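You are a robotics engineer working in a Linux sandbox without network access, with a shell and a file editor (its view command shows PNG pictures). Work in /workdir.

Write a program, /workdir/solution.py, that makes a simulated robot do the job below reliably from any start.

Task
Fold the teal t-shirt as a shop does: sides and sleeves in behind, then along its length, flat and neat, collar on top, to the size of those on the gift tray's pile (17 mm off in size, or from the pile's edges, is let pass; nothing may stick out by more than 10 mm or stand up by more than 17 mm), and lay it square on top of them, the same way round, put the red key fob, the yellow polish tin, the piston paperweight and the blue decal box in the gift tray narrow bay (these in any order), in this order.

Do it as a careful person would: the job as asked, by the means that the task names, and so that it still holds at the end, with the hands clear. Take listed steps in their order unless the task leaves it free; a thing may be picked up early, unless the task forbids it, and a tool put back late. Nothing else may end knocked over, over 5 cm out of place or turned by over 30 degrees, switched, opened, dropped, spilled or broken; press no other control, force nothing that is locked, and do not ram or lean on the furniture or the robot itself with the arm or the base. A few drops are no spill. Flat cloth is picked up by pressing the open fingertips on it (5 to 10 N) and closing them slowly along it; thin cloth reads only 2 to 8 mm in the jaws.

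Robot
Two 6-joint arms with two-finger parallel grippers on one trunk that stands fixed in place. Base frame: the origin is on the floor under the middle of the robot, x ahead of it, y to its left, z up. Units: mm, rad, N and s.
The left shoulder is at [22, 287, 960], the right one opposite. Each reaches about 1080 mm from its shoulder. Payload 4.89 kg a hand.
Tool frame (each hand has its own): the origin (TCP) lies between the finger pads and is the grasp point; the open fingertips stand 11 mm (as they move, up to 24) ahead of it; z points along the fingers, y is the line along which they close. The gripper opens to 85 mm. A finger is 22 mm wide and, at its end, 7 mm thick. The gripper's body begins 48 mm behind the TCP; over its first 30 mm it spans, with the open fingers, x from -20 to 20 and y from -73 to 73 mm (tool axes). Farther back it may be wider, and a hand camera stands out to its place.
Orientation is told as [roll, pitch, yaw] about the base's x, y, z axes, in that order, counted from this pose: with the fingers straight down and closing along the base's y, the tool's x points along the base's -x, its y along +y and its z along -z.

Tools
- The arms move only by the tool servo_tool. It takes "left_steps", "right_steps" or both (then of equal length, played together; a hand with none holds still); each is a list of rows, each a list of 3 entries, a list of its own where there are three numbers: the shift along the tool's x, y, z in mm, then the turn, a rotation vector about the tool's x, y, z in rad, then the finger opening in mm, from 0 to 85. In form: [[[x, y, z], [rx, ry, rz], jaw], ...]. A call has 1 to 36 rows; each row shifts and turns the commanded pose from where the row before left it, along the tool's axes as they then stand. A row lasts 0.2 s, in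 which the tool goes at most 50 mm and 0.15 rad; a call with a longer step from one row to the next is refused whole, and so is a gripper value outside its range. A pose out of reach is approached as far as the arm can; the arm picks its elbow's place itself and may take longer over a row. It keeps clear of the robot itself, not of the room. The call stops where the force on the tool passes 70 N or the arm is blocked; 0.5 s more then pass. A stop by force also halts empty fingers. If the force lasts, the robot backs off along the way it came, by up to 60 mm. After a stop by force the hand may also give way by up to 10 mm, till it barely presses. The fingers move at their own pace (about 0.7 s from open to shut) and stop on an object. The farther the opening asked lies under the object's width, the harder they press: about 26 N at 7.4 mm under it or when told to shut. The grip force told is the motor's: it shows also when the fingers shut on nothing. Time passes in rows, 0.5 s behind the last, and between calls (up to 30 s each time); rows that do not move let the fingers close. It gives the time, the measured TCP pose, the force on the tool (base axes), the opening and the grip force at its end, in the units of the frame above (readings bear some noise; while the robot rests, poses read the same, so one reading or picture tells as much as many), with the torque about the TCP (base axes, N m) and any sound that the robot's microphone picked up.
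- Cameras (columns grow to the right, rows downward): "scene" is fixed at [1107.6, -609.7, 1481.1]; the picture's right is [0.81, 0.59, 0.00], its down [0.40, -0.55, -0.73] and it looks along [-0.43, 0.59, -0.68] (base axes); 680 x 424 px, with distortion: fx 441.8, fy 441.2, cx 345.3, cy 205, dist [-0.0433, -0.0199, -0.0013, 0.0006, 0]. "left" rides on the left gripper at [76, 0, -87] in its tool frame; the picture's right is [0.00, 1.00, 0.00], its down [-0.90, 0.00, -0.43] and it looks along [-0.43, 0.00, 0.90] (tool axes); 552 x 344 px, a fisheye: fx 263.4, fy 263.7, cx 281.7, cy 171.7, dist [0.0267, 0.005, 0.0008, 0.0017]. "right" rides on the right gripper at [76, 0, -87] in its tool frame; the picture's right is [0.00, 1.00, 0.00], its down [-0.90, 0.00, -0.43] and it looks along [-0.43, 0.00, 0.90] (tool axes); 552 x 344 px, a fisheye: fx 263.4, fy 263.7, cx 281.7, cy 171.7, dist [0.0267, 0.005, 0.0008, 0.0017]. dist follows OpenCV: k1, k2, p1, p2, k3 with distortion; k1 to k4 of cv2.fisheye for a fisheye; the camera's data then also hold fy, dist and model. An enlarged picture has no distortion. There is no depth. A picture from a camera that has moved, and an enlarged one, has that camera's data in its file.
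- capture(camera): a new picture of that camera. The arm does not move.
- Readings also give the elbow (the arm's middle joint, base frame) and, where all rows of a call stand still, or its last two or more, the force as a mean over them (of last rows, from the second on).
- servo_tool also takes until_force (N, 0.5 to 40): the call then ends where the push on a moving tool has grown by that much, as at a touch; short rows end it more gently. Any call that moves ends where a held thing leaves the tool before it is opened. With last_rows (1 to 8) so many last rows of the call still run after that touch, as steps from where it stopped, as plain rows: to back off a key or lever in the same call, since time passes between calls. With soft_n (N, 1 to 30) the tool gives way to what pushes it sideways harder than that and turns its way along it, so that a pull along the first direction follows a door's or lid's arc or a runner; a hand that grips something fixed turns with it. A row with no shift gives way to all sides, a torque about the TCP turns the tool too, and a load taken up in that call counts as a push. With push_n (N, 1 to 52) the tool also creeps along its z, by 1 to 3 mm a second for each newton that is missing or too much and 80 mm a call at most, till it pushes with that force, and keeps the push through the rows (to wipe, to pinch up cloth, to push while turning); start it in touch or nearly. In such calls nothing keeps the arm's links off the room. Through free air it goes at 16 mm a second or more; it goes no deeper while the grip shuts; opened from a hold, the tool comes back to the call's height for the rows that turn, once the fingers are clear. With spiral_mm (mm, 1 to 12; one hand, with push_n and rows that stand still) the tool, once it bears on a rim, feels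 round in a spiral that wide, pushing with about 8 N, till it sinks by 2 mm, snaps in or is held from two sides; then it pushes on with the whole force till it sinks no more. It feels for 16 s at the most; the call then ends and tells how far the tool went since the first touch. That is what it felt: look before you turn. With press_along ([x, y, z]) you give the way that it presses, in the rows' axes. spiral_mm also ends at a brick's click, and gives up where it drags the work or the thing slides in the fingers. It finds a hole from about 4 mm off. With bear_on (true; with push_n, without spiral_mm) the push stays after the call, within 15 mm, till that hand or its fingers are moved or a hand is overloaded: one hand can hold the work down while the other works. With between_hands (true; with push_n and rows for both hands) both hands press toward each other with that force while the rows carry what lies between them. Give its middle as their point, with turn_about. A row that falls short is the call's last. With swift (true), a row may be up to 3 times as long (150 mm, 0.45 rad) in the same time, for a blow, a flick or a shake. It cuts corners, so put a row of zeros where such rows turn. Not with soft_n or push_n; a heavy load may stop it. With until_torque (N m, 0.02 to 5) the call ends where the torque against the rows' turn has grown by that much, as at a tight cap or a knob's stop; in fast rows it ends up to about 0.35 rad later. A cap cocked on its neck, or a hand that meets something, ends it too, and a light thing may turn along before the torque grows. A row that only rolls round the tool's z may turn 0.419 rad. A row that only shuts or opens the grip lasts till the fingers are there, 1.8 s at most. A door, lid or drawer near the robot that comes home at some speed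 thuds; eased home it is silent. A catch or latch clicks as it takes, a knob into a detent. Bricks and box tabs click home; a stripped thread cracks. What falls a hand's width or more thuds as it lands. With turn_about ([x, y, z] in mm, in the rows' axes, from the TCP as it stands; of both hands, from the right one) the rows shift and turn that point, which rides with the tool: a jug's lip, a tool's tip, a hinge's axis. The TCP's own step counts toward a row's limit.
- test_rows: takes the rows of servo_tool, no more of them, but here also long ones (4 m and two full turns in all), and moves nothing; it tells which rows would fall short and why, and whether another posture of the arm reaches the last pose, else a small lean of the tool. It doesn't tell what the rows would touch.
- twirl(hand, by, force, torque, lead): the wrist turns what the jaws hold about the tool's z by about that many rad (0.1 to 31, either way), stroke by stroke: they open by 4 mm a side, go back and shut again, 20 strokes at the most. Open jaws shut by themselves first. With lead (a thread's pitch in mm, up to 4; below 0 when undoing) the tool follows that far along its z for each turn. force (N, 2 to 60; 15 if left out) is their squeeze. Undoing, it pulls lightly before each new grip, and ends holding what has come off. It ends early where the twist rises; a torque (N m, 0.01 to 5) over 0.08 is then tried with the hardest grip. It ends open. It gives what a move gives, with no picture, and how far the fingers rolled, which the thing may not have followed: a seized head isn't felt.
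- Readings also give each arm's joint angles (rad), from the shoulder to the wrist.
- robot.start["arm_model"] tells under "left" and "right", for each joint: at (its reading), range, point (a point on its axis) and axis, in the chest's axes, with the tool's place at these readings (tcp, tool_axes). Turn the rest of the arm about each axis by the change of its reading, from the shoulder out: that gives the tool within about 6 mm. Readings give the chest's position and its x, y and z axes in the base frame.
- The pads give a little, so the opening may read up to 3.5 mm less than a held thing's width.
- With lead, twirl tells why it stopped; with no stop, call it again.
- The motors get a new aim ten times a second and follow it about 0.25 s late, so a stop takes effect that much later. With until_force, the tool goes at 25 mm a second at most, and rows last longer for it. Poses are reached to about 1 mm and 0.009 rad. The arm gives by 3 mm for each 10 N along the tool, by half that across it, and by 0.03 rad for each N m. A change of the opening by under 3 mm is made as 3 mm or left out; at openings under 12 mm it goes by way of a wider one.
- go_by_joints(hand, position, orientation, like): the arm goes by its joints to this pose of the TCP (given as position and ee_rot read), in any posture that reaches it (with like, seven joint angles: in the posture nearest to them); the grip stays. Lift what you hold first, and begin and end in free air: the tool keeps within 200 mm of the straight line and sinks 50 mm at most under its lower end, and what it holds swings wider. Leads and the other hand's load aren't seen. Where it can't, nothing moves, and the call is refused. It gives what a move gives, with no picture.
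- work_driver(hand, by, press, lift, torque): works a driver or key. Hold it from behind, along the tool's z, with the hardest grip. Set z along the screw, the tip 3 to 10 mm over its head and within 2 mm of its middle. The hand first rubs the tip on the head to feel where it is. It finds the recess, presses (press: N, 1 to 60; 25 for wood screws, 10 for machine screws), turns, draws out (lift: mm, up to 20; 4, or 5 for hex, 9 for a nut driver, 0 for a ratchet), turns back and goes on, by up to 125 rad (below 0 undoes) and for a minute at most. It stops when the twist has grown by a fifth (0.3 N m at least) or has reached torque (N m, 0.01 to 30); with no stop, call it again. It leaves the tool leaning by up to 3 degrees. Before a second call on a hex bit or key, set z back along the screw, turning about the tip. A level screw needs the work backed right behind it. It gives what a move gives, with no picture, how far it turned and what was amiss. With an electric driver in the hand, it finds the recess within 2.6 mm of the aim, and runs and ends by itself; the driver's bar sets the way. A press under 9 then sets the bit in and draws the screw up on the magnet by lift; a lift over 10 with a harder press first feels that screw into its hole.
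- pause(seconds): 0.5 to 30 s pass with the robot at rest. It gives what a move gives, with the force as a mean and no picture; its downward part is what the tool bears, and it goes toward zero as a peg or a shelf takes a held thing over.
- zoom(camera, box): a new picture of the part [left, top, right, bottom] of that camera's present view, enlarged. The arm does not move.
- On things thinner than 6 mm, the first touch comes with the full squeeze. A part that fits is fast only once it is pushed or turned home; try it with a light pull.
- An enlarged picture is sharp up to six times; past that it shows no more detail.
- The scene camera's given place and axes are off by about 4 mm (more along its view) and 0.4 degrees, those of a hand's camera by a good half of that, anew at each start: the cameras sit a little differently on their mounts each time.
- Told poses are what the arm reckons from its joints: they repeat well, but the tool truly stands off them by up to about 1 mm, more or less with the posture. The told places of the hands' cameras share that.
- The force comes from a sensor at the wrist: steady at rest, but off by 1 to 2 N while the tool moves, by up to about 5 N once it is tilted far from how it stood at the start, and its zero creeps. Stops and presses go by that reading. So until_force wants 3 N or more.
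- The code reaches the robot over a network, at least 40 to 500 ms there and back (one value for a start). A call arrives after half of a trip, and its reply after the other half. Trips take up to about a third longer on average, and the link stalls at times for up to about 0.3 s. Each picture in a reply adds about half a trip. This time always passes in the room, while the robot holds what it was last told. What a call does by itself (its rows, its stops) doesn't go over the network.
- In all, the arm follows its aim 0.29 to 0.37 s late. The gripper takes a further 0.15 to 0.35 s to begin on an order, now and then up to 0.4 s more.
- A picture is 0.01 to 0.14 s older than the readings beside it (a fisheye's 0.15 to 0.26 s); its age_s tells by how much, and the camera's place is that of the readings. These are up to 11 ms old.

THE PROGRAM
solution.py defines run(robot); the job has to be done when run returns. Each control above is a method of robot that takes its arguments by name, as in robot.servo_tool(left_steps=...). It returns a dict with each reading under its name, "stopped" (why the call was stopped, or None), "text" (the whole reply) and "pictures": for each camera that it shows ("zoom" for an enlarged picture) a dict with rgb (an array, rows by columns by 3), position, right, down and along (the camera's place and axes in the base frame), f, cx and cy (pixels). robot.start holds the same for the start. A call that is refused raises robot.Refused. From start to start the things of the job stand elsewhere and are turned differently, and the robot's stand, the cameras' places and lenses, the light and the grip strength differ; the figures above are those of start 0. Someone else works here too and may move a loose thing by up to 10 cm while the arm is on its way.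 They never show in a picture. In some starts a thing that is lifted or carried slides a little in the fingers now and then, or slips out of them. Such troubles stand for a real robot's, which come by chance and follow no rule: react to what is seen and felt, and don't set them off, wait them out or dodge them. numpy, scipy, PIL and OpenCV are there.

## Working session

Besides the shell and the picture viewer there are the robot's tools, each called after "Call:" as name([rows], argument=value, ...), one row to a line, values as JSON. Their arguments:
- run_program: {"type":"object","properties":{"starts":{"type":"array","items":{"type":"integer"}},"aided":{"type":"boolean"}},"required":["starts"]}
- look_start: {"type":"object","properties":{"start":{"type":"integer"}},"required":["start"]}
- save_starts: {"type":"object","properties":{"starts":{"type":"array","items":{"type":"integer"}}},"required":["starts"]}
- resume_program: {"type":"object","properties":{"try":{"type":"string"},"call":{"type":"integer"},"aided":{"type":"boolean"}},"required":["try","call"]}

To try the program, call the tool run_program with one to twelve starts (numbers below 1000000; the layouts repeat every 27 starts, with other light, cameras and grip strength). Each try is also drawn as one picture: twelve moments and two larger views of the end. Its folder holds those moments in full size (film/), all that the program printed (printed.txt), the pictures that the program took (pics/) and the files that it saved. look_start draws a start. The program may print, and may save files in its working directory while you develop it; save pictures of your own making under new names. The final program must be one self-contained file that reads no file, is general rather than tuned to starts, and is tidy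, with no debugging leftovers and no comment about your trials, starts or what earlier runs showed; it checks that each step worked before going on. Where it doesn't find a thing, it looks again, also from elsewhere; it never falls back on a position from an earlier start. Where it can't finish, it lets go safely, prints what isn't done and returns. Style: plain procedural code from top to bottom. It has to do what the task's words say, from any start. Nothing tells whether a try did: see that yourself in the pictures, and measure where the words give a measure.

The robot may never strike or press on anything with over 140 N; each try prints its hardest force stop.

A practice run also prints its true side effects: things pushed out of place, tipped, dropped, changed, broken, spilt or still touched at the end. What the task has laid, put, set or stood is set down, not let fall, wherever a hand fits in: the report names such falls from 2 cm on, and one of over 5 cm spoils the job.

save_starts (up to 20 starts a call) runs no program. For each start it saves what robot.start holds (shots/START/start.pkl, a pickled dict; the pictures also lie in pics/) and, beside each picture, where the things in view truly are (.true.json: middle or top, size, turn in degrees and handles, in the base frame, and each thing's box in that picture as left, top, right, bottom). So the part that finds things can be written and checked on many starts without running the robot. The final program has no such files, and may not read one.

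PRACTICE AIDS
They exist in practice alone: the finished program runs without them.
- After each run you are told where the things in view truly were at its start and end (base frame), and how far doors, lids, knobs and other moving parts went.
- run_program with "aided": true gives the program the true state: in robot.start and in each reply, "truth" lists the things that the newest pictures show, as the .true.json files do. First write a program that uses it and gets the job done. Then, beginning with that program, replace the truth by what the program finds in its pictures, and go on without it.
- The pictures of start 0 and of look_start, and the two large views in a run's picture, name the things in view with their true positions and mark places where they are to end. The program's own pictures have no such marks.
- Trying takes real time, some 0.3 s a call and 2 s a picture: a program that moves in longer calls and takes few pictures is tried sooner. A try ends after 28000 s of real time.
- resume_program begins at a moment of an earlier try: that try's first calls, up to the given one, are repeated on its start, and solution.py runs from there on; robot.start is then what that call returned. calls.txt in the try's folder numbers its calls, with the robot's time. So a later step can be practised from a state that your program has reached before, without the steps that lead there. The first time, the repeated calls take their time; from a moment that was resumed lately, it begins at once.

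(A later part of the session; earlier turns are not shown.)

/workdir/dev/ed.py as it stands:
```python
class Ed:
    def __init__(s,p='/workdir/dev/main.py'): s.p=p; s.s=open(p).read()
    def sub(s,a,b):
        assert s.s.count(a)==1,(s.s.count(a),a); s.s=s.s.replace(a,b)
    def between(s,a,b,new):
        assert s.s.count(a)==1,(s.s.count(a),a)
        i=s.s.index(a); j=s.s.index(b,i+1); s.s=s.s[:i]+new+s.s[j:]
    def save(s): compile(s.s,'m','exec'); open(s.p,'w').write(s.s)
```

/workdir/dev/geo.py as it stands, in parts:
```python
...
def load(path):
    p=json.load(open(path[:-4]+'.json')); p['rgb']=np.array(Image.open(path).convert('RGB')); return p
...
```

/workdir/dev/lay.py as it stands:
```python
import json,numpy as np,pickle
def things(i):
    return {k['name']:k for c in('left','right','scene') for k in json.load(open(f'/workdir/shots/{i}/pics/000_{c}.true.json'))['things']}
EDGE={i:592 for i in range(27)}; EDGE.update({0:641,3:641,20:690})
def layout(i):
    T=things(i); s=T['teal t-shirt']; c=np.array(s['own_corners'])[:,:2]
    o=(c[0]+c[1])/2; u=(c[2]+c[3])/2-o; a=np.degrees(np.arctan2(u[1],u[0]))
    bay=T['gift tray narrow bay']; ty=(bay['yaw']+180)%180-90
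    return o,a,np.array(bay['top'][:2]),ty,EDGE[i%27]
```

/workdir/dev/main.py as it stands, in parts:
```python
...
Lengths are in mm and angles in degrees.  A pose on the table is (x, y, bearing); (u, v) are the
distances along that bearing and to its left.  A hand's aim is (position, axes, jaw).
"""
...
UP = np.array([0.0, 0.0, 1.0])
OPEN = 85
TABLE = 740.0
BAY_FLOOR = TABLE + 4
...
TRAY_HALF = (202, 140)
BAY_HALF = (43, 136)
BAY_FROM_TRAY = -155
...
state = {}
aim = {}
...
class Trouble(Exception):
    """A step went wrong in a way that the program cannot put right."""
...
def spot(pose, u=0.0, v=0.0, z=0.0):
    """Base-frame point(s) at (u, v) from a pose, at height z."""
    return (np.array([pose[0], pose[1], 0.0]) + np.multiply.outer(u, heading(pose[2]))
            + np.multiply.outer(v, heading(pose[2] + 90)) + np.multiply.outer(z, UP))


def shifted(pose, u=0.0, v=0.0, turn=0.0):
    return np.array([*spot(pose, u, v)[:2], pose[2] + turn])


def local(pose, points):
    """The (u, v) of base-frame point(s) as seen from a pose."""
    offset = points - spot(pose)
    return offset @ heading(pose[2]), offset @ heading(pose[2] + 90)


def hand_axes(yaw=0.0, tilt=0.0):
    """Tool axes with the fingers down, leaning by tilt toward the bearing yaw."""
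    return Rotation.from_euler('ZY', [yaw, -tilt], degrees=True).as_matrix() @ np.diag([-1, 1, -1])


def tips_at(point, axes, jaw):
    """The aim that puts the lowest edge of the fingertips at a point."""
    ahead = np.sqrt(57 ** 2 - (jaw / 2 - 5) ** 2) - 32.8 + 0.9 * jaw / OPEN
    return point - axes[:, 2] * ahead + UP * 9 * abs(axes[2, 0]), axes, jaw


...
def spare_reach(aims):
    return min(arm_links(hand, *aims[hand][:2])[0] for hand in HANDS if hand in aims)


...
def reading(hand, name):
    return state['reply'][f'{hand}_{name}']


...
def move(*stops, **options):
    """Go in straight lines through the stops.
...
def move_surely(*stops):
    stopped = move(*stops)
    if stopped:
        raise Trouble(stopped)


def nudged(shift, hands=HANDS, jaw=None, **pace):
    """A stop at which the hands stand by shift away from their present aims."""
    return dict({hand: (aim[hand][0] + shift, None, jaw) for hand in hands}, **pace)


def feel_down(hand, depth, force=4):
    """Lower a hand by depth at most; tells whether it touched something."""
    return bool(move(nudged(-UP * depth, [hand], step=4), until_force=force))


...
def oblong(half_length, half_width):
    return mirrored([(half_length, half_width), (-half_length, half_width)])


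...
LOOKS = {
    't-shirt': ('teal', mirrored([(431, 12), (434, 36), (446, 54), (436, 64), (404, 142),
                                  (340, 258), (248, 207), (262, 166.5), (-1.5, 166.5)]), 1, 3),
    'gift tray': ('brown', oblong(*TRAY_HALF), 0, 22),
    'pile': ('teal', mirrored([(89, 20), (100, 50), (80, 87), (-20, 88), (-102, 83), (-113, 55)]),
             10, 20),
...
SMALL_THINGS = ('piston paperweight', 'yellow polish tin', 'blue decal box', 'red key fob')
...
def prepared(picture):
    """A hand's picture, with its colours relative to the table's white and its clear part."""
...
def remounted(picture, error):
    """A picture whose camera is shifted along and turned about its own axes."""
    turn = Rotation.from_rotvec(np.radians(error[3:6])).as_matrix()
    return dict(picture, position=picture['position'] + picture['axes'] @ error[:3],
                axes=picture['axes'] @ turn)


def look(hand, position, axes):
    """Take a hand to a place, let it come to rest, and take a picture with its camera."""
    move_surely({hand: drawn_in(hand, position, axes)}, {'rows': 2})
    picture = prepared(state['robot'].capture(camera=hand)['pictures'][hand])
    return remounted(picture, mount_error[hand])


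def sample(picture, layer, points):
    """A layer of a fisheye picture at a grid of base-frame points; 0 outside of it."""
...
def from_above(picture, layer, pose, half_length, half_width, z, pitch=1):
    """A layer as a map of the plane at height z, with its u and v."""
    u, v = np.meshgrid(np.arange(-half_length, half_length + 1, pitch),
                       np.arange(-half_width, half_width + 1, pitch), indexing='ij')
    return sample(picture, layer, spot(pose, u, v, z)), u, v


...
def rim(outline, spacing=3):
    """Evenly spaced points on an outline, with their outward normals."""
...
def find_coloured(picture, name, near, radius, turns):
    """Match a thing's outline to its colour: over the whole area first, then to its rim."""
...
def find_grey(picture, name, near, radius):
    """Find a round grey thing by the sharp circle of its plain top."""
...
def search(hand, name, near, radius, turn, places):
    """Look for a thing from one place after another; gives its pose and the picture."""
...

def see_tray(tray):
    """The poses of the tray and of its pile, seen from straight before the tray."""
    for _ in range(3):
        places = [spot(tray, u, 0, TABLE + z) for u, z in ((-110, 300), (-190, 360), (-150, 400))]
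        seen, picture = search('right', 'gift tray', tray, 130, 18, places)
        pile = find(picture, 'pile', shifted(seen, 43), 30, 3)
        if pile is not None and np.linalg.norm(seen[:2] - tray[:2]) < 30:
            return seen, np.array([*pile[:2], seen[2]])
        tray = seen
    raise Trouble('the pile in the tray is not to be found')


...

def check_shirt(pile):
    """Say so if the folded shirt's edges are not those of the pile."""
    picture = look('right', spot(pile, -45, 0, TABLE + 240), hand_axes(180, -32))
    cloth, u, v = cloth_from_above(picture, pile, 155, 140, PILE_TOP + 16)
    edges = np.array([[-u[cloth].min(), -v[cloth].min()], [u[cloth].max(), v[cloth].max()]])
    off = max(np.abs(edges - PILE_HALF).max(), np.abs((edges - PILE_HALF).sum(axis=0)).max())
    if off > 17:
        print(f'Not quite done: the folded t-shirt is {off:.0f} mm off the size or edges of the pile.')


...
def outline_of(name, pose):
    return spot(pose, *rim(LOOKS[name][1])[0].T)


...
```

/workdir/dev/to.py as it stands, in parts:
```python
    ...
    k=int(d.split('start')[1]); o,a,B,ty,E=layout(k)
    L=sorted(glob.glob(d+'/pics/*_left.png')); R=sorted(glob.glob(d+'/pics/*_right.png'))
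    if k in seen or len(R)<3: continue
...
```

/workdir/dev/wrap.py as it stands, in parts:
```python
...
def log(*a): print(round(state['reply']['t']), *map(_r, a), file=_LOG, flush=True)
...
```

View /workdir/dev/o.png

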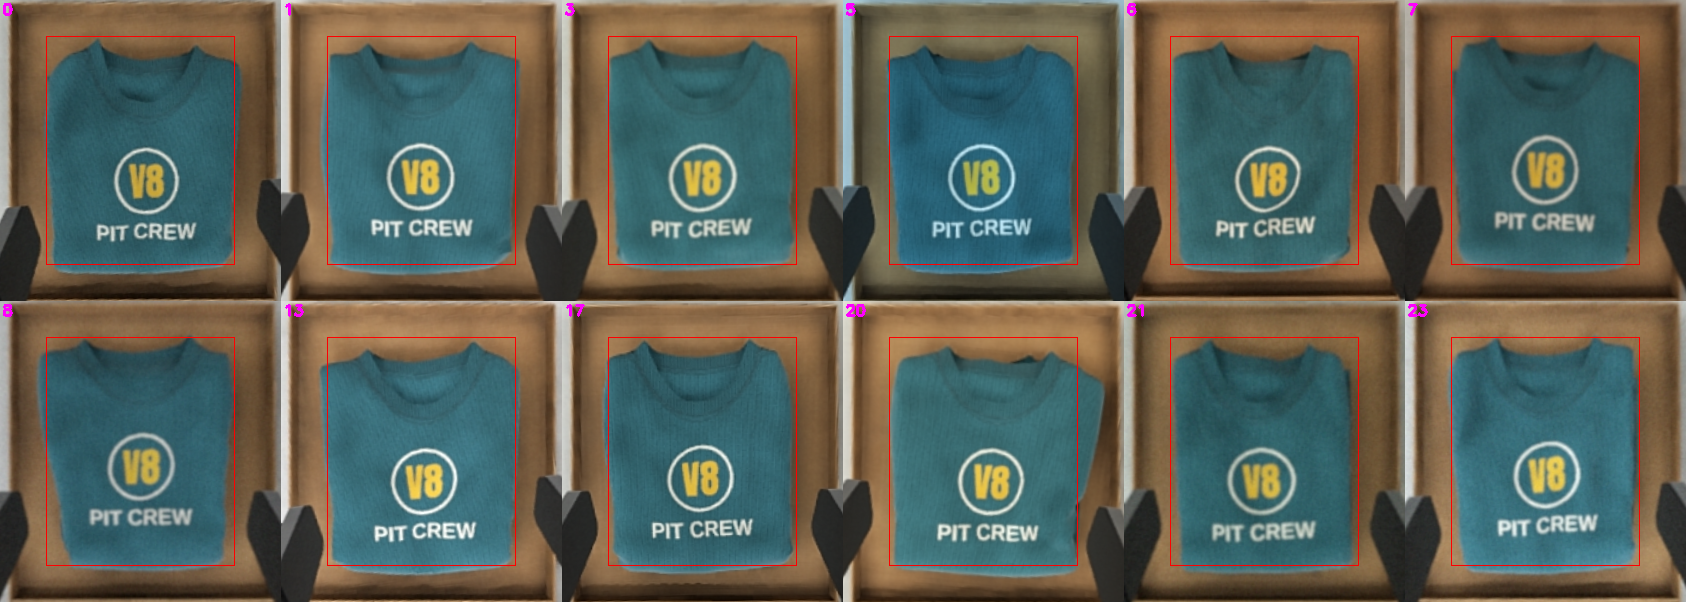

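View /workdir/dev/o2.png

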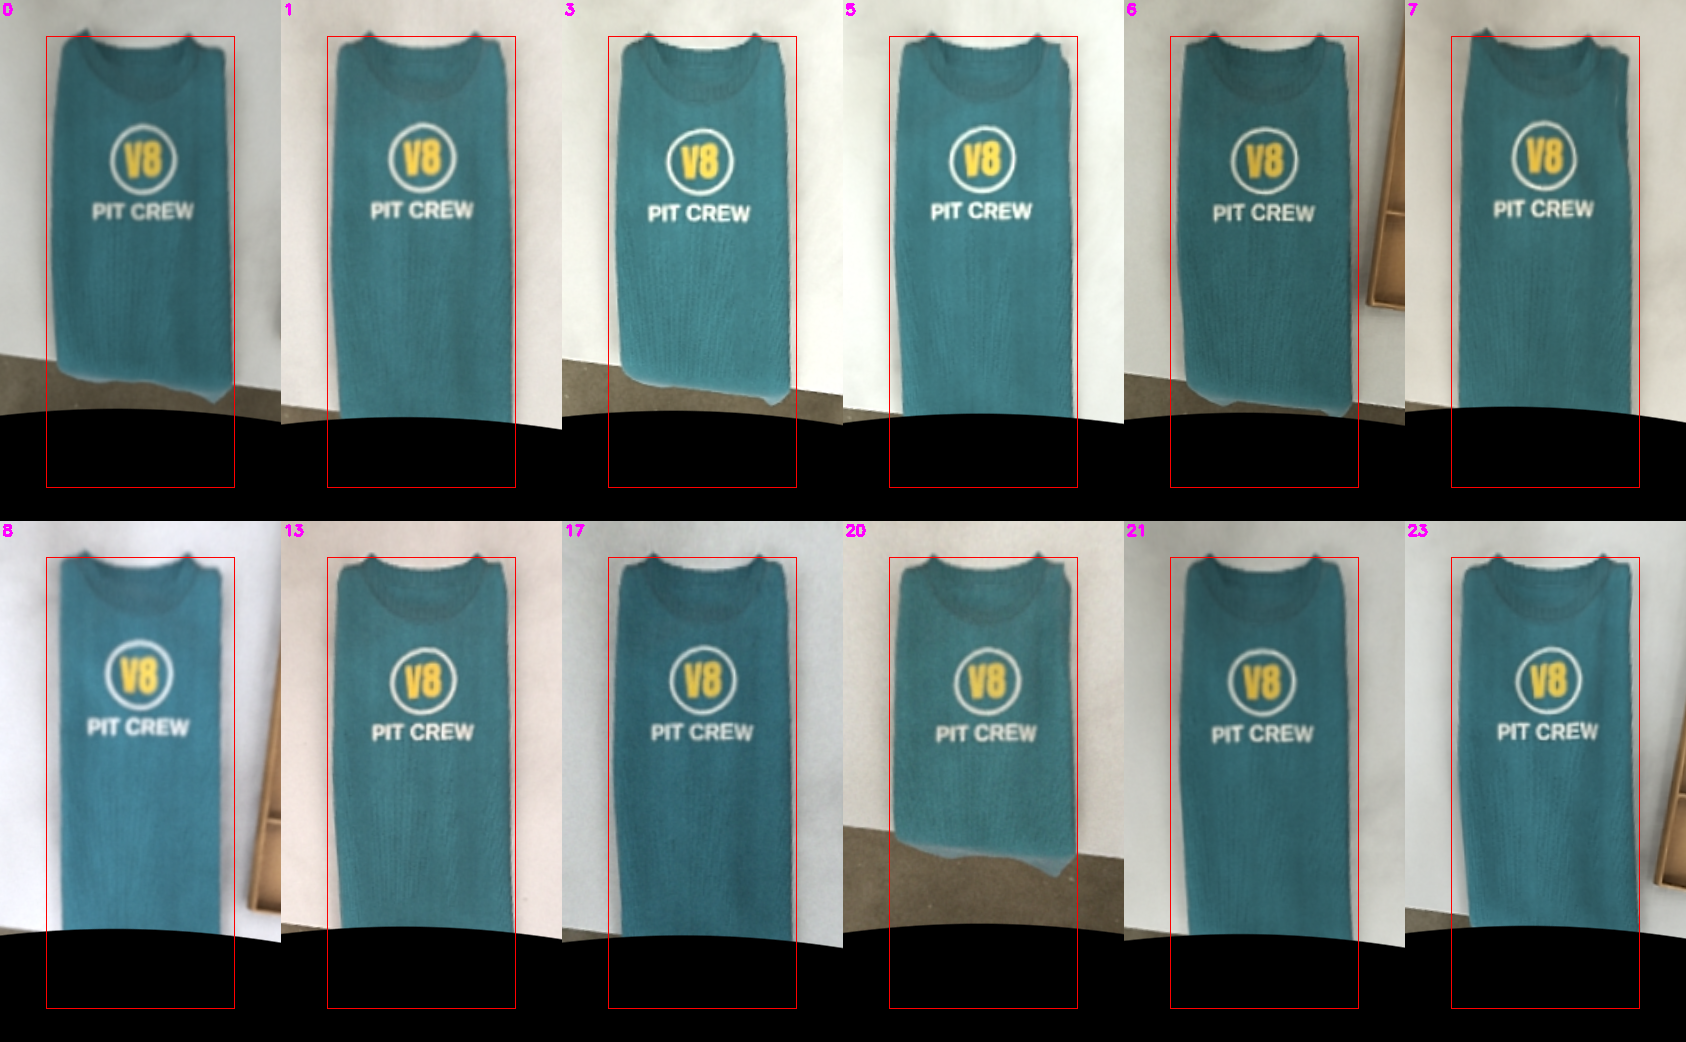

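```bash
cd /workdir/runs; for k in 21 8; do echo "== $k"; awk '/survey/{f=1} f' 017_start$k/log.txt | grep -vE "  pic|free_slot|plan_grip|END|teal" | awk '!/find/ || ($0 !~ /\] -?0\.[0-3]/ && $0 !~ /\] -?0\.0/)' | cut -c1-110 | head -64; done | sed -E 's/; the comm.*//; s/stopped in//' | awk '{printf "%s | ", $0} /stow|STOP|==/{print ""}'; grep -h "find piston" 017_start*/log.txt | sed -E 's/.*\] (-?[0-9.]+) err \[(.*),(.*),.*/\1 \2 \3/' | awk '{e=sqrt($2*$2+$3*$3); if(e<6) g=g" "$1; else if($1>0.3) b=b" "$1"("int(e)")"} END{print "good",g; print "bad",b}'
```

```text
== 21 | 
159 survey {'yellow polish tin': [698.0, -267.6, 0.2], 'blue decal box': [781.0, -401.9, -52.8], 'red key fob' | 163 find piston [692.8, -405.8, 0.3] 0.76 err [-2.2, 0.2, 88.3] | 163 find yellow [697.8, -266.5, 0.8] 1.0 err [-0.2, 0.5, -37.2] | 163 find blue d [781.8, -401.2, -52.3] 0.98 err [0.8, -1.2, -0.3] | 168 feel right False [692.8, -405.4, 780.2] [0.5, 0.0, 0.0] | 170 pick_up 41.35 call 62 gap 41.9 | 178 feel right True [718.3, 49.2, 784.2] [0.8, -0.4, 0.8] | 180 put_in_bay None call 65 gap 50.8 | 182 find piston [718.3, 49.2, 0.3] 1.0 err [-1.7, -0.8, 87.3] | 182 stow None call 67 gap 84.9 | 
185 find yellow [698.0, -267.4, 0.4] 1.0 err [-0.0, -0.4, -37.6] | 185 find red ke [838.5, -280.8, 81.2] 0.84 err [1.5, 2.2, -0.8] | 185 find piston [722.3, 56.2, 0.3] 0.67 err [2.3, 6.2, 87.3] | 190 feel right False [697.5, -267.4, 766.3] [1.0, -0.5, 0.2] | 192 pick_up 25.55 call 72 gap 52.4 | 192 STOP 73  row 6 (right hand): the held thing left the tool | 
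196 put_in_bay None call 74 gap 62.0 | 198 find yellow [696.1, -267.3, 0.1] 1.0 err [0.1, -1.3, -28.9] | 200 find yellow [696.4, -267.0, -0.3] 1.0 err [0.4, -1.0, -29.3] | 200 find red ke [838.6, -280.5, 81.7] 0.84 err [1.6, 2.5, -0.3] | 200 find piston [720.2, 59.2, 0.3] 0.68 err [0.2, 9.2, 87.3] | 205 feel right False [696.8, -266.4, 766.1] [0.5, 0.6, 0.7] | 206 pick_up 25.55 call 81 gap 52.4 | 213 feel right True [718.6, -15.4, 770.3] [0.7, 0.3, 0.8] | 216 put_in_bay None call 84 gap 62.3 | 218 find yellow [719.8, -15.0, 0.6] 1.0 err [1.8, -0.0, -29.4] | 218 stow None call 86 gap 85.2 | 
221 find blue d [781.1, -401.1, -51.8] 0.97 err [0.1, -1.1, 0.2] | 221 find red ke [837.5, -278.7, 81.2] 0.76 err [0.5, 4.3, -0.8] | 227 feel right False [781.4, -401.4, 768.5] [0.2, 0.3, 0.3] | 229 pick_up 28.28 call 91 gap 33.5 | 229 STOP 92  row 16 (right hand): the held thing left the tool | 
235 put_in_bay None call 93 gap 43.1 | 238 find blue d [719.3, -314.8, 0.5] 1.0 err [-0.7, -0.8, 0.5] | 240 find blue d [719.4, -314.3, 0.1] 0.97 err [-0.6, -0.3, 0.1] | 240 find yellow [720.0, -6.4, 0.5] 0.97 err [2.0, 8.6, -29.5] | 240 find red ke [838.1, -280.0, 81.0] 0.88 err [1.1, 3.0, -1.0] | 240 find piston [821.1, 77.8, 0.3] 0.46 err [101.1, 25.8, 87.3] | 245 feel right False [719.0, -314.2, 768.2] [0.2, 0.7, -0.1] | 247 pick_up 28.28 call 100 gap 33.2 | 254 feel right True [718.7, -72.9, 771.9] [-0.2, 0.7, 1.4] | 256 put_in_bay None call 103 gap 43.1 | 258 find blue d [721.8, -72.7, 0.3] 0.98 err [1.8, -0.7, 0.3] | 258 stow None call 105 gap 84.9 | 
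262 find red ke [837.4, -280.1, 81.7] 0.94 err [0.4, 2.9, -0.3] | 262 find yellow [716.3, -4.6, 0.2] 0.67 err [-1.7, 6.4, -30.8] | 268 feel right False [838.3, -279.8, 767.5] [0.5, 0.6, 0.6] | 269 pick_up 28.28 call 110 gap 34.1 | 269 STOP 111  row 9 (right hand): the held thing left the tool | 
275 put_in_bay None call 112 gap 42.8 | 277 find red ke [808.6, -280.4, 60.7] 0.92 err [1.6, 2.6, -0.3] | 277 find yellow [718.4, -3.8, 3.3] 0.97 err [0.4, 7.2, -27.7] | 283 feel right False [808.5, -280.0, 768.2] [0.6, 0.4, 0.6] | 285 pick_up 28.28 call 117 gap 34.1 | 293 feel right True [719.4, -129.3, 772.8] [0.7, 1.1, 0.9] | 295 put_in_bay None call 120 gap 42.8 | 298 find red ke [720.9, -128.8, 0.6] 1.0 err [5.9, 0.2, -0.4] | 298 stow None call 122 gap 85.2 | 
== 8 | 
153 survey {'red key fob': [817.3, -204.6, -88.4], 'piston paperweight': [713.4, -303.7, -0.4], 'yellow polish | 156 find piston [712.4, -303.6, -0.4] 0.6 err [-2.6, -0.6, 32.6] | 156 find red ke [817.8, -204.1, -88.6] 0.45 err [0.8, -5.1, -0.6] | 156 find yellow [690.8, -216.6, -0.7] 1.0 err [-0.2, 0.4, -7.7] | 156 find blue d [853.0, -287.2, -77.3] 0.97 err [1.0, -1.2, -0.3] | 160 feel right False [712.1, -303.2, 779.4] [0.2, 0.1, 0.0] | 162 pick_up 41.35 call 62 gap 42.0 | 170 feel right True [692.8, 102.9, 783.2] [0.2, 0.6, 0.3] | 172 put_in_bay None call 65 gap 51.1 | 174 find piston [693.8, 102.9, -0.4] 1.0 err [-2.2, -0.1, 33.6] | 174 stow None call 67 gap 85.2 | 
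177 find yellow [690.5, -216.6, -0.5] 1.0 err [-0.5, 0.4, -7.5] | 177 find red ke [817.3, -204.2, -88.3] 0.84 err [0.3, -5.2, -0.3] | 177 find piston [755.0, 129.4, -0.4] 0.43 err [59.0, 26.4, 33.6] | 177 find blue d [852.7, -287.8, -78.0] 0.97 err [0.7, -1.8, -1.0] | 181 feel right False [689.4, -215.9, 765.7] [0.0, -0.1, -0.1] | 184 pick_up None call 73 gap 73.2 | 186 find yellow [655.4, -291.1, -0.1] 1.0 err [-0.6, -0.1, -5.1] | 188 find yellow [656.0, -291.2, -0.4] 1.0 err [0.0, -0.2, -5.4] | 188 find red ke [818.2, -204.9, -88.4] 0.8 err [1.2, -5.9, -0.4] | 188 find blue d [853.8, -287.6, -77.7] 0.95 err [1.8, -1.6, -0.7] | 193 feel right False [654.5, -290.7, 766.4] [0.3, 0.4, 0.2] | 194 pick_up 25.55 call 80 gap 52.8 | 198 STOP 82  row 6 (right hand): the held thing left the tool | 
200 feel right True [691.0, 29.5, 788.5] [-0.6, -0.1, 1.3] | 203 put_in_bay None call 83 gap 62.4 | 204 find yellow [695.2, 29.3, -0.2] 1.0 err [2.2, 0.3, -11.2] | 204 stow None call 85 gap 85.2 | 
208 find blue d [852.0, -286.3, -77.8] 0.97 err [-0.0, -0.3, -0.8] | 208 find red ke [816.8, -203.4, -87.8] 0.94 err [-0.2, -4.4, 0.2] | 213 feel right False [851.6, -286.5, 767.8] [0.3, 0.6, 0.2] | 215 pick_up 28.28 call 90 gap 33.6 | 223 feel right True [691.6, -37.0, 772.0] [-0.2, 0.1, 0.6] | 226 put_in_bay None call 93 gap 42.8 | 227 find blue d [692.7, -36.9, -0.7] 0.97 err [1.7, 0.1, 0.3] | 227 stow None call 95 gap 85.2 | 
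230 find red ke [816.8, -203.5, -88.4] 0.94 err [-0.2, -4.5, -0.4] | 230 find yellow [692.8, 34.6, -1.1] 0.81 err [-0.2, 5.6, -12.1] | 236 feel right False [816.0, -203.3, 768.9] [0.0, 0.1, -0.1] | 238 pick_up 28.28 call 100 gap 34.0 | 245 feel right True [690.6, -93.0, 772.9] [-0.2, 0.2, 0.7] | 248 put_in_bay None call 103 gap 43.2 | 249 find red ke [691.8, -93.4, -0.8] 1.0 err [4.8, -0.4, -0.8] | 249 stow None call 105 gap 85.2 | 
good  0.91 0.71 1.0 0.64 0.72 1.0 0.81 0.7 0.82 0.63 1.0 0.76 0.92 0.71 1.0 1.0 0.59 1.0 0.67 0.76 1.0 0.92 0.65 1.0 0.89 0.7 0.83 0.62 1.0 1.0 0.61 1.0 0.97 0.69 1.0 0.91 0.82 0.75 0.59 1.0 0.79 0.6 1.0
bad  0.44(90) 0.36(131) 0.9(11) 0.88(10) 0.46(110) 0.44(187) 0.67(6) 0.68(9) 0.46(104) 0.76(6) 0.91(10) 0.45(90) 0.45(60) 0.43(64) 0.39(135)
```

```bash
cd /workdir/dev; python3 - <<'EOF'
import glob
from geo import load
from main import *
ims=[]
for k in (1,3,5,7):
    d=f'../runs/017_start{k}'; L=open(d+'/log.txt').read().split('\n'); mount={}
    for l in L:
        w=l.split()
        if len(w)>3 and w[1]=='pic': pic=(w[2],int(w[3]))
        if len(w)>3 and w[1]=='calib': mount[w[2]]=np.array(eval(l[l.index('['):]))
        if len(w)>3 and w[1]=='see_tray':
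            pile=eval(l[l.index('['):l.index(']]')+2])[1]
            p=remounted(prepared(load(sorted(glob.glob(d+f'/pics/*_right.png'))[pic[1]])),mount['right']); break
    u,v=np.meshgrid(np.arange(-150,150,.7),np.arange(-140,140,.7),indexing='ij')
    im=np.ascontiguousarray(sample(p,p['rgb'],spot(pile,u,v,760)))
    cv2.rectangle(im,(int(46/.7),int(36/.7)),(int(234/.7),int(264/.7)),(255,0,0),1); ims.append(im[::-1,::-1])
cv2.imwrite('o.png',np.hstack(ims)[...,::-1])
EOF
grep -o "'folded teal[^}]*}" ../runs/017_start{1,3,5,7}/log.txt | cut -c1-250
```

```text
../runs/017_start1/log.txt:'folded teal t-shirt': {'centre': [888.0, -105.0, 754.0], 'yaw': -88.0, 'tilt': 0, 'foot_top_z': [744.0, 765.0]}
../runs/017_start3/log.txt:'folded teal t-shirt': {'centre': [1007.0, -105.0, 754.0], 'yaw': -93.0, 'tilt': 0, 'foot_top_z': [744.0, 765.0]}
../runs/017_start5/log.txt:'folded teal t-shirt': {'centre': [896.0, -100.0, 754.0], 'yaw': -89.0, 'tilt': 0, 'foot_top_z': [744.0, 765.0]}
../runs/017_start7/log.txt:'folded teal t-shirt': {'centre': [939.0, -51.0, 754.0], 'yaw': -91.0, 'tilt': 0, 'foot_top_z': [744.0, 765.0]}
```

View /workdir/dev/o.png

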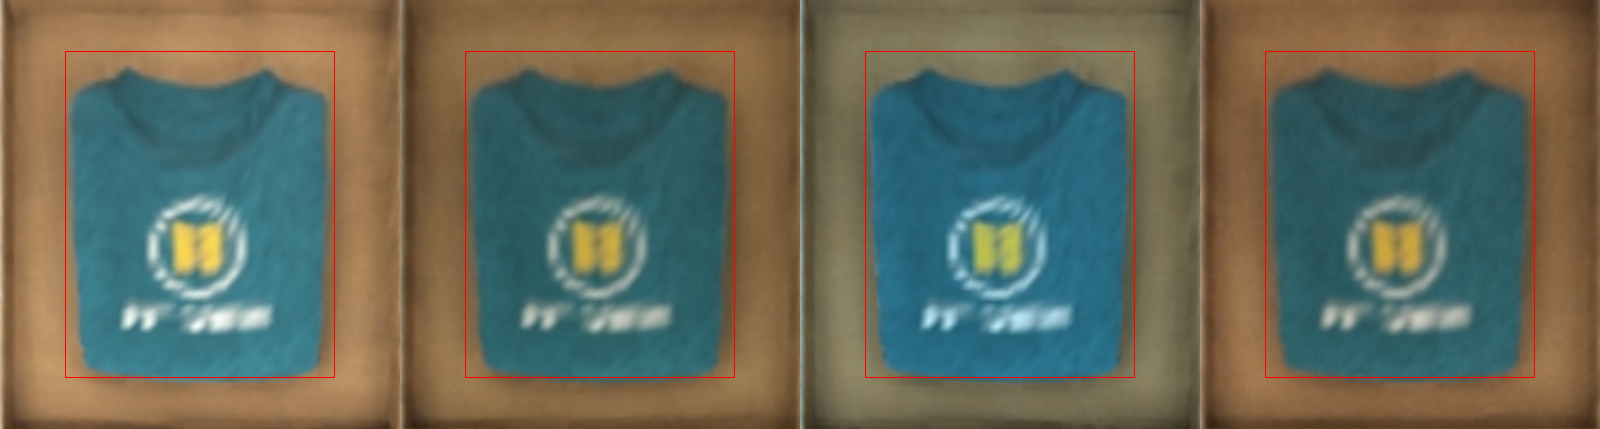

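```bash
cd /workdir/dev; cp main.py main_017.py; python3 - <<'EOF'
from ed import Ed
e=Ed()
e.between("def outline_of(name, pose):","# ---------------------------------------------------------------- the job",'''def outline_of(name, pose):
    return spot(pose, *rim(LOOKS[name][1])[0].T)


def bay_of(tray):
    return shifted(tray, BAY_FROM_TRAY)


def in_bay(name, pose, tray):
    u, v = local(bay_of(tray), outline_of(name, pose))
    return np.abs(u).max() < BAY_HALF[0] + 2 and np.abs(v).max() < BAY_HALF[1] + 2


def survey(tray):
    """The poses of the tray and of the small things, each from the view that shows it best."""
    places = [spot(tray, u, 0, TABLE + z) for u, z in ((-130, 290), (-190, 360), (-150, 400))]
    tray, picture = search('right', 'gift tray', tray, 130, 18, places)
    things, merit = {}, {}
    for view in (None, (-110, -270), (-20, -290), (-190, -220), (-110, -450), (-110, 230)):
        if view:
            picture = look('right', spot(tray, *view, TABLE + 280), hand_axes())
        below = np.array([*aim['right'][0][:2], 0])
        for name in SMALL_THINGS:
            pose, match = match_thing(picture, name, below, 240)
            worth = match - np.linalg.norm(pose - below) / 2000
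            if match > least_match(name) and worth > merit.get(name, 0):
                things[name], merit[name] = pose, worth
        if view and len(things) == len(SMALL_THINGS):
            break
    return tray, things


def free_slot(size, tall, things, tray):
    """The leftmost pose in the bay with room for a thing and for the fingers beside it."""
    lengthwise = size[0] > 2 * BAY_HALF[0] - 28
    taken = [(BAY_HALF[1] + 6 * tall, np.inf), (-np.inf, -BAY_HALF[1])]
    for name, pose in things.items():
        if in_bay(name, pose, tray):
            v = local(tray, outline_of(name, pose))[1]
            spare = 5 * (LOOKS[name][3] > WALL)
            taken.append((v.min() - spare, v.max() + spare))
    places = np.arange(BAY_HALF[1], -BAY_HALF[1], -1)
    gaps = np.min([np.maximum(low - places, places - high) for low, high in taken], axis=0)
    gaps = np.minimum(gaps - size[0 if lengthwise else 1] / 2, 17)
    return shifted(bay_of(tray), 0, places[gaps.argmax()], 90 * lengthwise)


def plan_grip(name, things, tray):
    """The best way to take a thing to the bay: the fingers close across the grip's bearing."""
    pose, high = things[name], LOOKS[name][3]
    others = {other: at for other, at in things.items() if other != name}
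    walls = np.vstack([outline_of('gift tray', tray), spot(bay_of(tray), *rim(oblong(*BAY_HALF))[0].T)])
    obstacles = np.vstack([walls, *(outline_of(*other) for other in others.items())])
    turns = range(-180, 181, 90 if len(LOOKS[name][1]) == 4 else 15)
    plans = []
    for turn in turns:
        grip = shifted(pose, turn=turn)
        size = np.ptp(local(grip, outline_of(name, pose)), axis=1)
        u, v = local(grip, obstacles)
        room = min(np.min(np.abs(v[np.abs(u) < 14]), initial=100) - size[1] / 2 - 8, 12)
        slot = free_slot(size, high > WALL, others, tray)
        slot[2] -= 180 * (slot[2] - grip[2] > 90 and slot[2] - tray[2] > 45)
        for tilt in (0, 12, -12, 24, -24):
            spare = min(spare_reach({'right': (spot(at, z=TABLE + 70), hand_axes(at[2], tilt))})
                        for at in (grip, slot))
            if spare > 15 and abs(grip[2]) < 140:
                plans.append({'grip': grip, 'slot': slot, 'tilt': tilt, 'width': size[1], 'room': room,
                              'worth': room - abs(tilt) / 4 - abs(grip[2]) / 60 - size[1] / 4})
    if not plans:
        raise Trouble(f'the {name} is out of reach')
    plan = max(plans, key=lambda plan: plan['worth'])
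    u, v = local(pose, walls)
    on_wall = any(cv2.pointPolygonTest(np.float32(LOOKS[name][1]), point, True) > 3
                  for point in zip(u, v))
    return dict(plan, tips=WALL + 2 if on_wall else max(5, high - 20))


def holds_thing():
    return reading('right', 'finger_force') > 8 and reading('right', 'finger_gap') > 12


def let_go():
    jaw = min(OPEN, reading('right', 'finger_gap') + 10)
    move_surely(nudged(0, ['right'], jaw=jaw), {}, nudged(UP * 60, ['right'], step=20))


def pick_up(plan):
    """Grip a thing where it lies; tells whether the fingers hold it."""
    jaw = min(OPEN, plan['width'] + 2 * np.clip(plan['room'] - 1, 5, 11))
    axes = hand_axes(plan['grip'][2], plan['tilt'])
    down = tips_at(spot(plan['grip'], z=TABLE + plan['tips']), axes, plan['width'])[0]
    clear = 50 - plan['tips']
    move_surely({'right': (down + UP * (clear + 40), axes, jaw)}, {'right': (down + UP * clear,)})
    if feel_down('right', clear, 6):
        move_surely(nudged(UP * 5, ['right']))
    move_surely(nudged(0, ['right'], jaw=11))
    if holds_thing():
        return True
    move_surely(nudged(0, ['right'], jaw=jaw), nudged(UP * 60, ['right'], step=30))
    return False


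def carry_and_lower(way, floor):
    """Carry the held thing along a way, and lower it; tells how far above floor the hand stops."""
    move(*way, {})
    if holds_thing():
        feel_down('right', aim['right'][0][2] - floor + 12)
    return aim['right'][0][2] - floor


def stow(name, things, tray):
    """Take a thing low and round the pile to the bay; it is put back if it lands on something."""
    plan = plan_grip(name, things, tray)
    if not pick_up(plan):
        return
    start, axes = aim['right'][:2]
    floor = tips_at(spot(plan['grip'], z=TABLE + plan['tips']), axes, plan['width'])[0][2]
    slot_v = local(tray, spot(plan['slot']))[1]
    highest = max([WALL] + [LOOKS[other][3] + 4 for other, at in things.items()
                            if other != name and local(tray, spot(at))[1] < slot_v])
    z = max(floor + highest + 14, start[2] + 10)
    turned = hand_axes(plan['slot'][2], plan['tilt'])
    way = [{'right': (spot(plan['grip'], z=z), axes), 'step': 15},
           {'right': (spot(plan['slot'], z=z), turned), 'step': 30}]
    u, v = local(tray, start)
    if u > BAY_FROM_TRAY + 20:
        way.insert(1, {'right': (spot(tray, BAY_FROM_TRAY, v, z), turned), 'step': 30})
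    if carry_and_lower(way, floor + BAY_FLOOR - TABLE) > 10 and holds_thing():
        carry_and_lower(way[::-1], floor)
    let_go()


def do_small_things(tray):
    """Stow the things, the tallest first, and look at all of them afresh after each."""
    tries = dict.fromkeys(SMALL_THINGS, 0)
    while True:
        tray, things = survey(tray)
        state['to do'] = [name for name in SMALL_THINGS
                          if name not in things or not in_bay(name, things[name], tray)]
        if not state['to do']:
            return
        waiting = [name for name in state['to do'] if tries[name] < 8]
        if not waiting:
            raise Trouble('not to be found, or not to be got into the bay')
        name = min(waiting, key=lambda name: (name not in things, tries[name] // 4))
        tries[name] += 1 if name in things else 3
        if name in things:
            stow(name, things, tray)


''')
e.between("def find(picture, name","def search(",'''def match_thing(picture, name, near, radius, turn=None):
    """A thing's likeliest pose within radius (and turn) of the pose near, and how well it fits."""
    colour, outline = LOOKS[name][:2]
    if colour == 'grey':
        return find_grey(picture, name, near, radius)
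    if turn is not None:
        turns = np.arange(-turn, turn + 1, 3)
    else:
        turns = np.arange(-90, 90, 10) if len(outline) == 4 else [0]
    return find_coloured(picture, name, near, radius, turns)


def least_match(name):
    return 0.52 if LOOKS[name][0] == 'grey' else 0.66


def find(picture, name, near, radius, turn):
    pose, match = match_thing(picture, name, near, radius, turn)
    return pose if match > least_match(name) else None


''')
e.sub("worth = match - np.linalg.norm(pose - below) / 2000","worth = match - np.linalg.norm(pose[:2] - below[:2]) / 1000")
e.sub("BAY_FLOOR = TABLE + 4\n","WALL = 22\nBAY_FLOOR = TABLE + 4\n")
e.sub("oblong(*TRAY_HALF), 0, 22)","oblong(*TRAY_HALF), 0, WALL)")
e.save()
EOF
cat > tg.py <<'EOF'
import glob,sys
from geo import load
from main import *
import main
good=[];bad=[]
for d in sorted(glob.glob('../runs/017_start*')):
    L=open(d+'/log.txt').read().split('\n'); mount={}; on=False
    from lay import things
    k=int(d.split('start')[1]); c=np.array(things(k)['piston paperweight']['centre'][:2]); n=0
    for l in L:
        w=l.split()
        if len(w)>3 and w[1]=='calib': mount[w[2]]=np.array(eval(l[l.index('['):]))
        if len(w)>3 and w[1]=='check_shirt': on=True
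        if len(w)>3 and w[1]=='put_in_bay' and n==0: n=1; c=np.array(eval(L[-2][L[-2].index('{'):])['piston paperweight']['centre'][:2])
        if on and len(w)>3 and w[1]=='pic' and w[2]=='right':
            p=remounted(prepared(load(sorted(glob.glob(d+f'/pics/*_right.png'))[int(w[3])])),mount['right'])
            below=np.array([p['position'][0]+76,p['position'][1],0])
            s,m=find_grey(p,'piston paperweight',below,240); e=np.linalg.norm(s[:2]-c)
            (good if e<14 else bad).append((round(float(m),2),int(p['position'][2]-827),int(np.linalg.norm(s[:2]-below[:2])),k))
print('good',sorted(good)[:25]); print('bad',sorted(bad)[::-1][:25])
EOF
python3 tg.py
```

```text
good [(0.58, 151, 6, 5), (0.58, 151, 13, 20), (0.59, 144, 8, 8), (0.59, 148, 5, 7), (0.64, 287, 92, 1), (0.65, 148, 7, 23), (0.67, 297, 101, 21), (0.68, 147, 10, 0), (0.69, 148, 6, 13), (0.69, 149, 11, 3), (0.69, 297, 244, 0), (0.7, 152, 9, 6), (0.71, 147, 10, 1), (0.73, 146, 6, 17), (0.73, 152, 169, 20), (0.73, 302, 237, 6), (0.76, 148, 191, 23), (0.76, 156, 13, 21), (0.76, 288, 96, 7), (0.77, 151, 199, 5), (0.78, 146, 196, 8), (0.78, 157, 184, 21), (0.79, 284, 36, 8), (0.8, 149, 197, 7), (0.81, 154, 192, 6)]
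bad [(1.0, 152, 12, 20), (0.83, 149, 80, 3), (0.82, 149, 49, 13), (0.63, 149, 8, 13), (0.61, 149, 11, 3), (0.52, 157, 224, 21), (0.51, 150, 142, 13), (0.51, 149, 120, 17), (0.5, 301, 253, 5), (0.48, 298, 266, 23), (0.48, 295, 278, 8), (0.47, 158, 171, 21), (0.46, 153, 236, 6), (0.46, 153, 161, 6), (0.46, 150, 152, 13), (0.46, 147, 168, 0), (0.45, 159, 197, 21), (0.45, 153, 108, 6), (0.45, 149, 223, 7), (0.45, 149, 189, 0), (0.45, 149, 167, 23), (0.45, 148, 210, 17), (0.45, 147, 189, 1), (0.44, 158, 185, 21), (0.44, 154, 193, 20)]
```

```bash
cd /workdir/dev; cat > tg.py <<'EOF'
import glob,sys,pickle,os
from geo import load
from main import *
from lay import things
if not os.path.exists('/tmp/gp.pkl'):
  P=[]
  for d in sorted(glob.glob('../runs/017_start*')):
    L=open(d+'/log.txt').read().split('\n'); mount={}; on=False
    k=int(d.split('start')[1]); cs=[np.array(things(k)['piston paperweight']['centre'][:2]),np.array(eval(L[-2][L[-2].index('{'):])['piston paperweight']['centre'][:2])]
    cs+=[np.array(eval(l[l.index('['):l.index(']')+1])[:2]) for l in L if 'find piston' in l and '] 1.0 err' in l or 'plan_grip' in l and 0]
    for l in L:
        w=l.split()
        if len(w)>3 and w[1]=='calib': mount[w[2]]=np.array(eval(l[l.index('['):]))
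        if len(w)>3 and w[1]=='check_shirt': on=True
        if on and len(w)>3 and w[1]=='pic' and w[2]=='right':
            P.append((k,sorted(glob.glob(d+f'/pics/*_right.png'))[int(w[3])],mount['right'],cs))
  for d in sorted(glob.glob('../runs/01[36]_start*')):
    k=int(d.split('start')[1]); R=sorted(glob.glob(d+'/pics/*_right.png'))
    for i in (1,2): P.append((k,R[i],np.zeros(6),[np.array(things(k)['piston paperweight']['centre'][:2])]))
  pickle.dump(P,open('/tmp/gp.pkl','wb'))
good=[];bad=[]
for k,f,mount,cs in pickle.load(open('/tmp/gp.pkl','rb')):
    p=remounted(prepared(load(f)),mount); below=np.array([p['position'][0]+76,p['position'][1],0])
    s,m=find_grey(p,'piston paperweight',below,240); e=min(np.linalg.norm(s[:2]-c) for c in cs)
    u,v=np.meshgrid(np.arange(-50,50,1.),np.arange(-50,50,1.),indexing='ij'); im=np.ascontiguousarray(sample(p,p['rgb'],spot(s,u,v,779))[::-1,::-1]); cv2.putText(im,'%.2f %d %d'%(m,k,p['position'][2]-827),(1,10),0,.35,(255,0,0))
    (good if e<14 else bad).append((round(float(m),2),len(good)+len(bad),im))
good.sort(); bad.sort(reverse=True)
print(len(good),'good',[g[0] for g in good[:30]]); print(len(bad),'bad',[g[0] for g in bad[:30]])
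cv2.imwrite('o.png',np.vstack([np.hstack([g[2] for g in q[:16]]) for q in(good,bad)])[...,::-1])
EOF
python3 tg.py
```

```text
109 good [0.54, 0.56, 0.58, 0.58, 0.59, 0.59, 0.6, 0.61, 0.62, 0.63, 0.63, 0.64, 0.65, 0.65, 0.65, 0.67, 0.67, 0.68, 0.69, 0.69, 0.69, 0.7, 0.71, 0.71, 0.71, 0.72, 0.72, 0.73, 0.73, 0.73]
75 bad [0.83, 0.61, 0.59, 0.56, 0.55, 0.54, 0.52, 0.52, 0.52, 0.52, 0.51, 0.51, 0.51, 0.5, 0.5, 0.49, 0.48, 0.48, 0.47, 0.46, 0.46, 0.46, 0.46, 0.45, 0.45, 0.45, 0.45, 0.45, 0.45, 0.45]
```

View /workdir/dev/o.png

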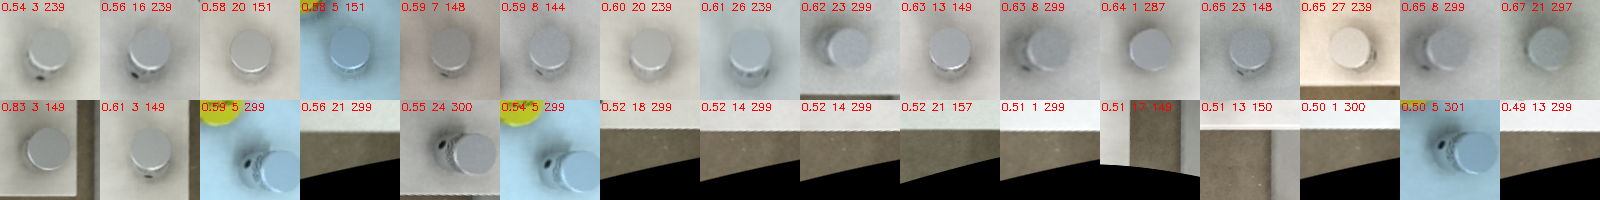

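```bash
cd /workdir/dev; python3 - <<'EOF'
from ed import Ed
e=Ed()
e.between("def find_grey(","def match_thing(",'''def find_grey(picture, name, near, radius):
    """Find a round, pale grey thing by the sharp circle round its plain top."""
    _, outline, _, high = LOOKS[name]
    size = int(outline.max())
    span = int(radius) + 3 * size
    view, u, v = from_above(picture, picture['colour'], near, span, span, TABLE + high)
    clear = from_above(picture, picture['clear'], near, span, span, TABLE + high)[0]
    slope_u, slope_v = np.gradient(cv2.GaussianBlur(np.log(view.mean(axis=2) + 0.05), (0, 0), 1.2))
    ring = np.zeros(u.shape)
    for cos, sin, _ in map(heading, range(0, 360, 10)):
        crossing = np.abs(slope_u * cos + slope_v * sin) - 2 * np.abs(slope_v * cos - slope_u * sin)
        ring += np.roll(np.clip(crossing / 0.01, -0.3, 1), (-round(size * cos), -round(size * sin)),
                        axis=(0, 1)) / 36
    grey = (np.ptp(view, axis=2) < 0.25 * view.max(axis=2)) & (view.mean(axis=2) > 0.58)
    ring -= 30 * ndimage.uniform_filter(np.hypot(slope_u, slope_v), size + 2)
    ring *= ndimage.uniform_filter(np.float32(grey) * clear, size + 8) > 0.95
    ring *= np.maximum(np.abs(u), np.abs(v)) <= radius + size
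    best = np.unravel_index(ring.argmax(), ring.shape)
    return shifted(near, u[best], v[best]), ring[best] * (max(abs(u[best]), abs(v[best])) < radius)


''')
e.save()
EOF
python3 tg.py
```

```text
115 good [0.0, 0.0, 0.0, 0.0, 0.37, 0.38, 0.46, 0.48, 0.49, 0.5, 0.5, 0.5, 0.51, 0.51, 0.52, 0.53, 0.53, 0.53, 0.54, 0.56, 0.58, 0.58, 0.59, 0.59, 0.6, 0.6, 0.61, 0.61, 0.62, 0.62]
69 bad [0.76, 0.57, 0.28, 0.28, 0.25, 0.24, 0.24, 0.24, 0.22, 0.22, 0.22, 0.21, 0.21, 0.21, 0.21, 0.2, 0.2, 0.2, 0.2, 0.19, 0.19, 0.19, 0.19, 0.19, 0.19, 0.19, 0.18, 0.18, 0.18, 0.18]
```

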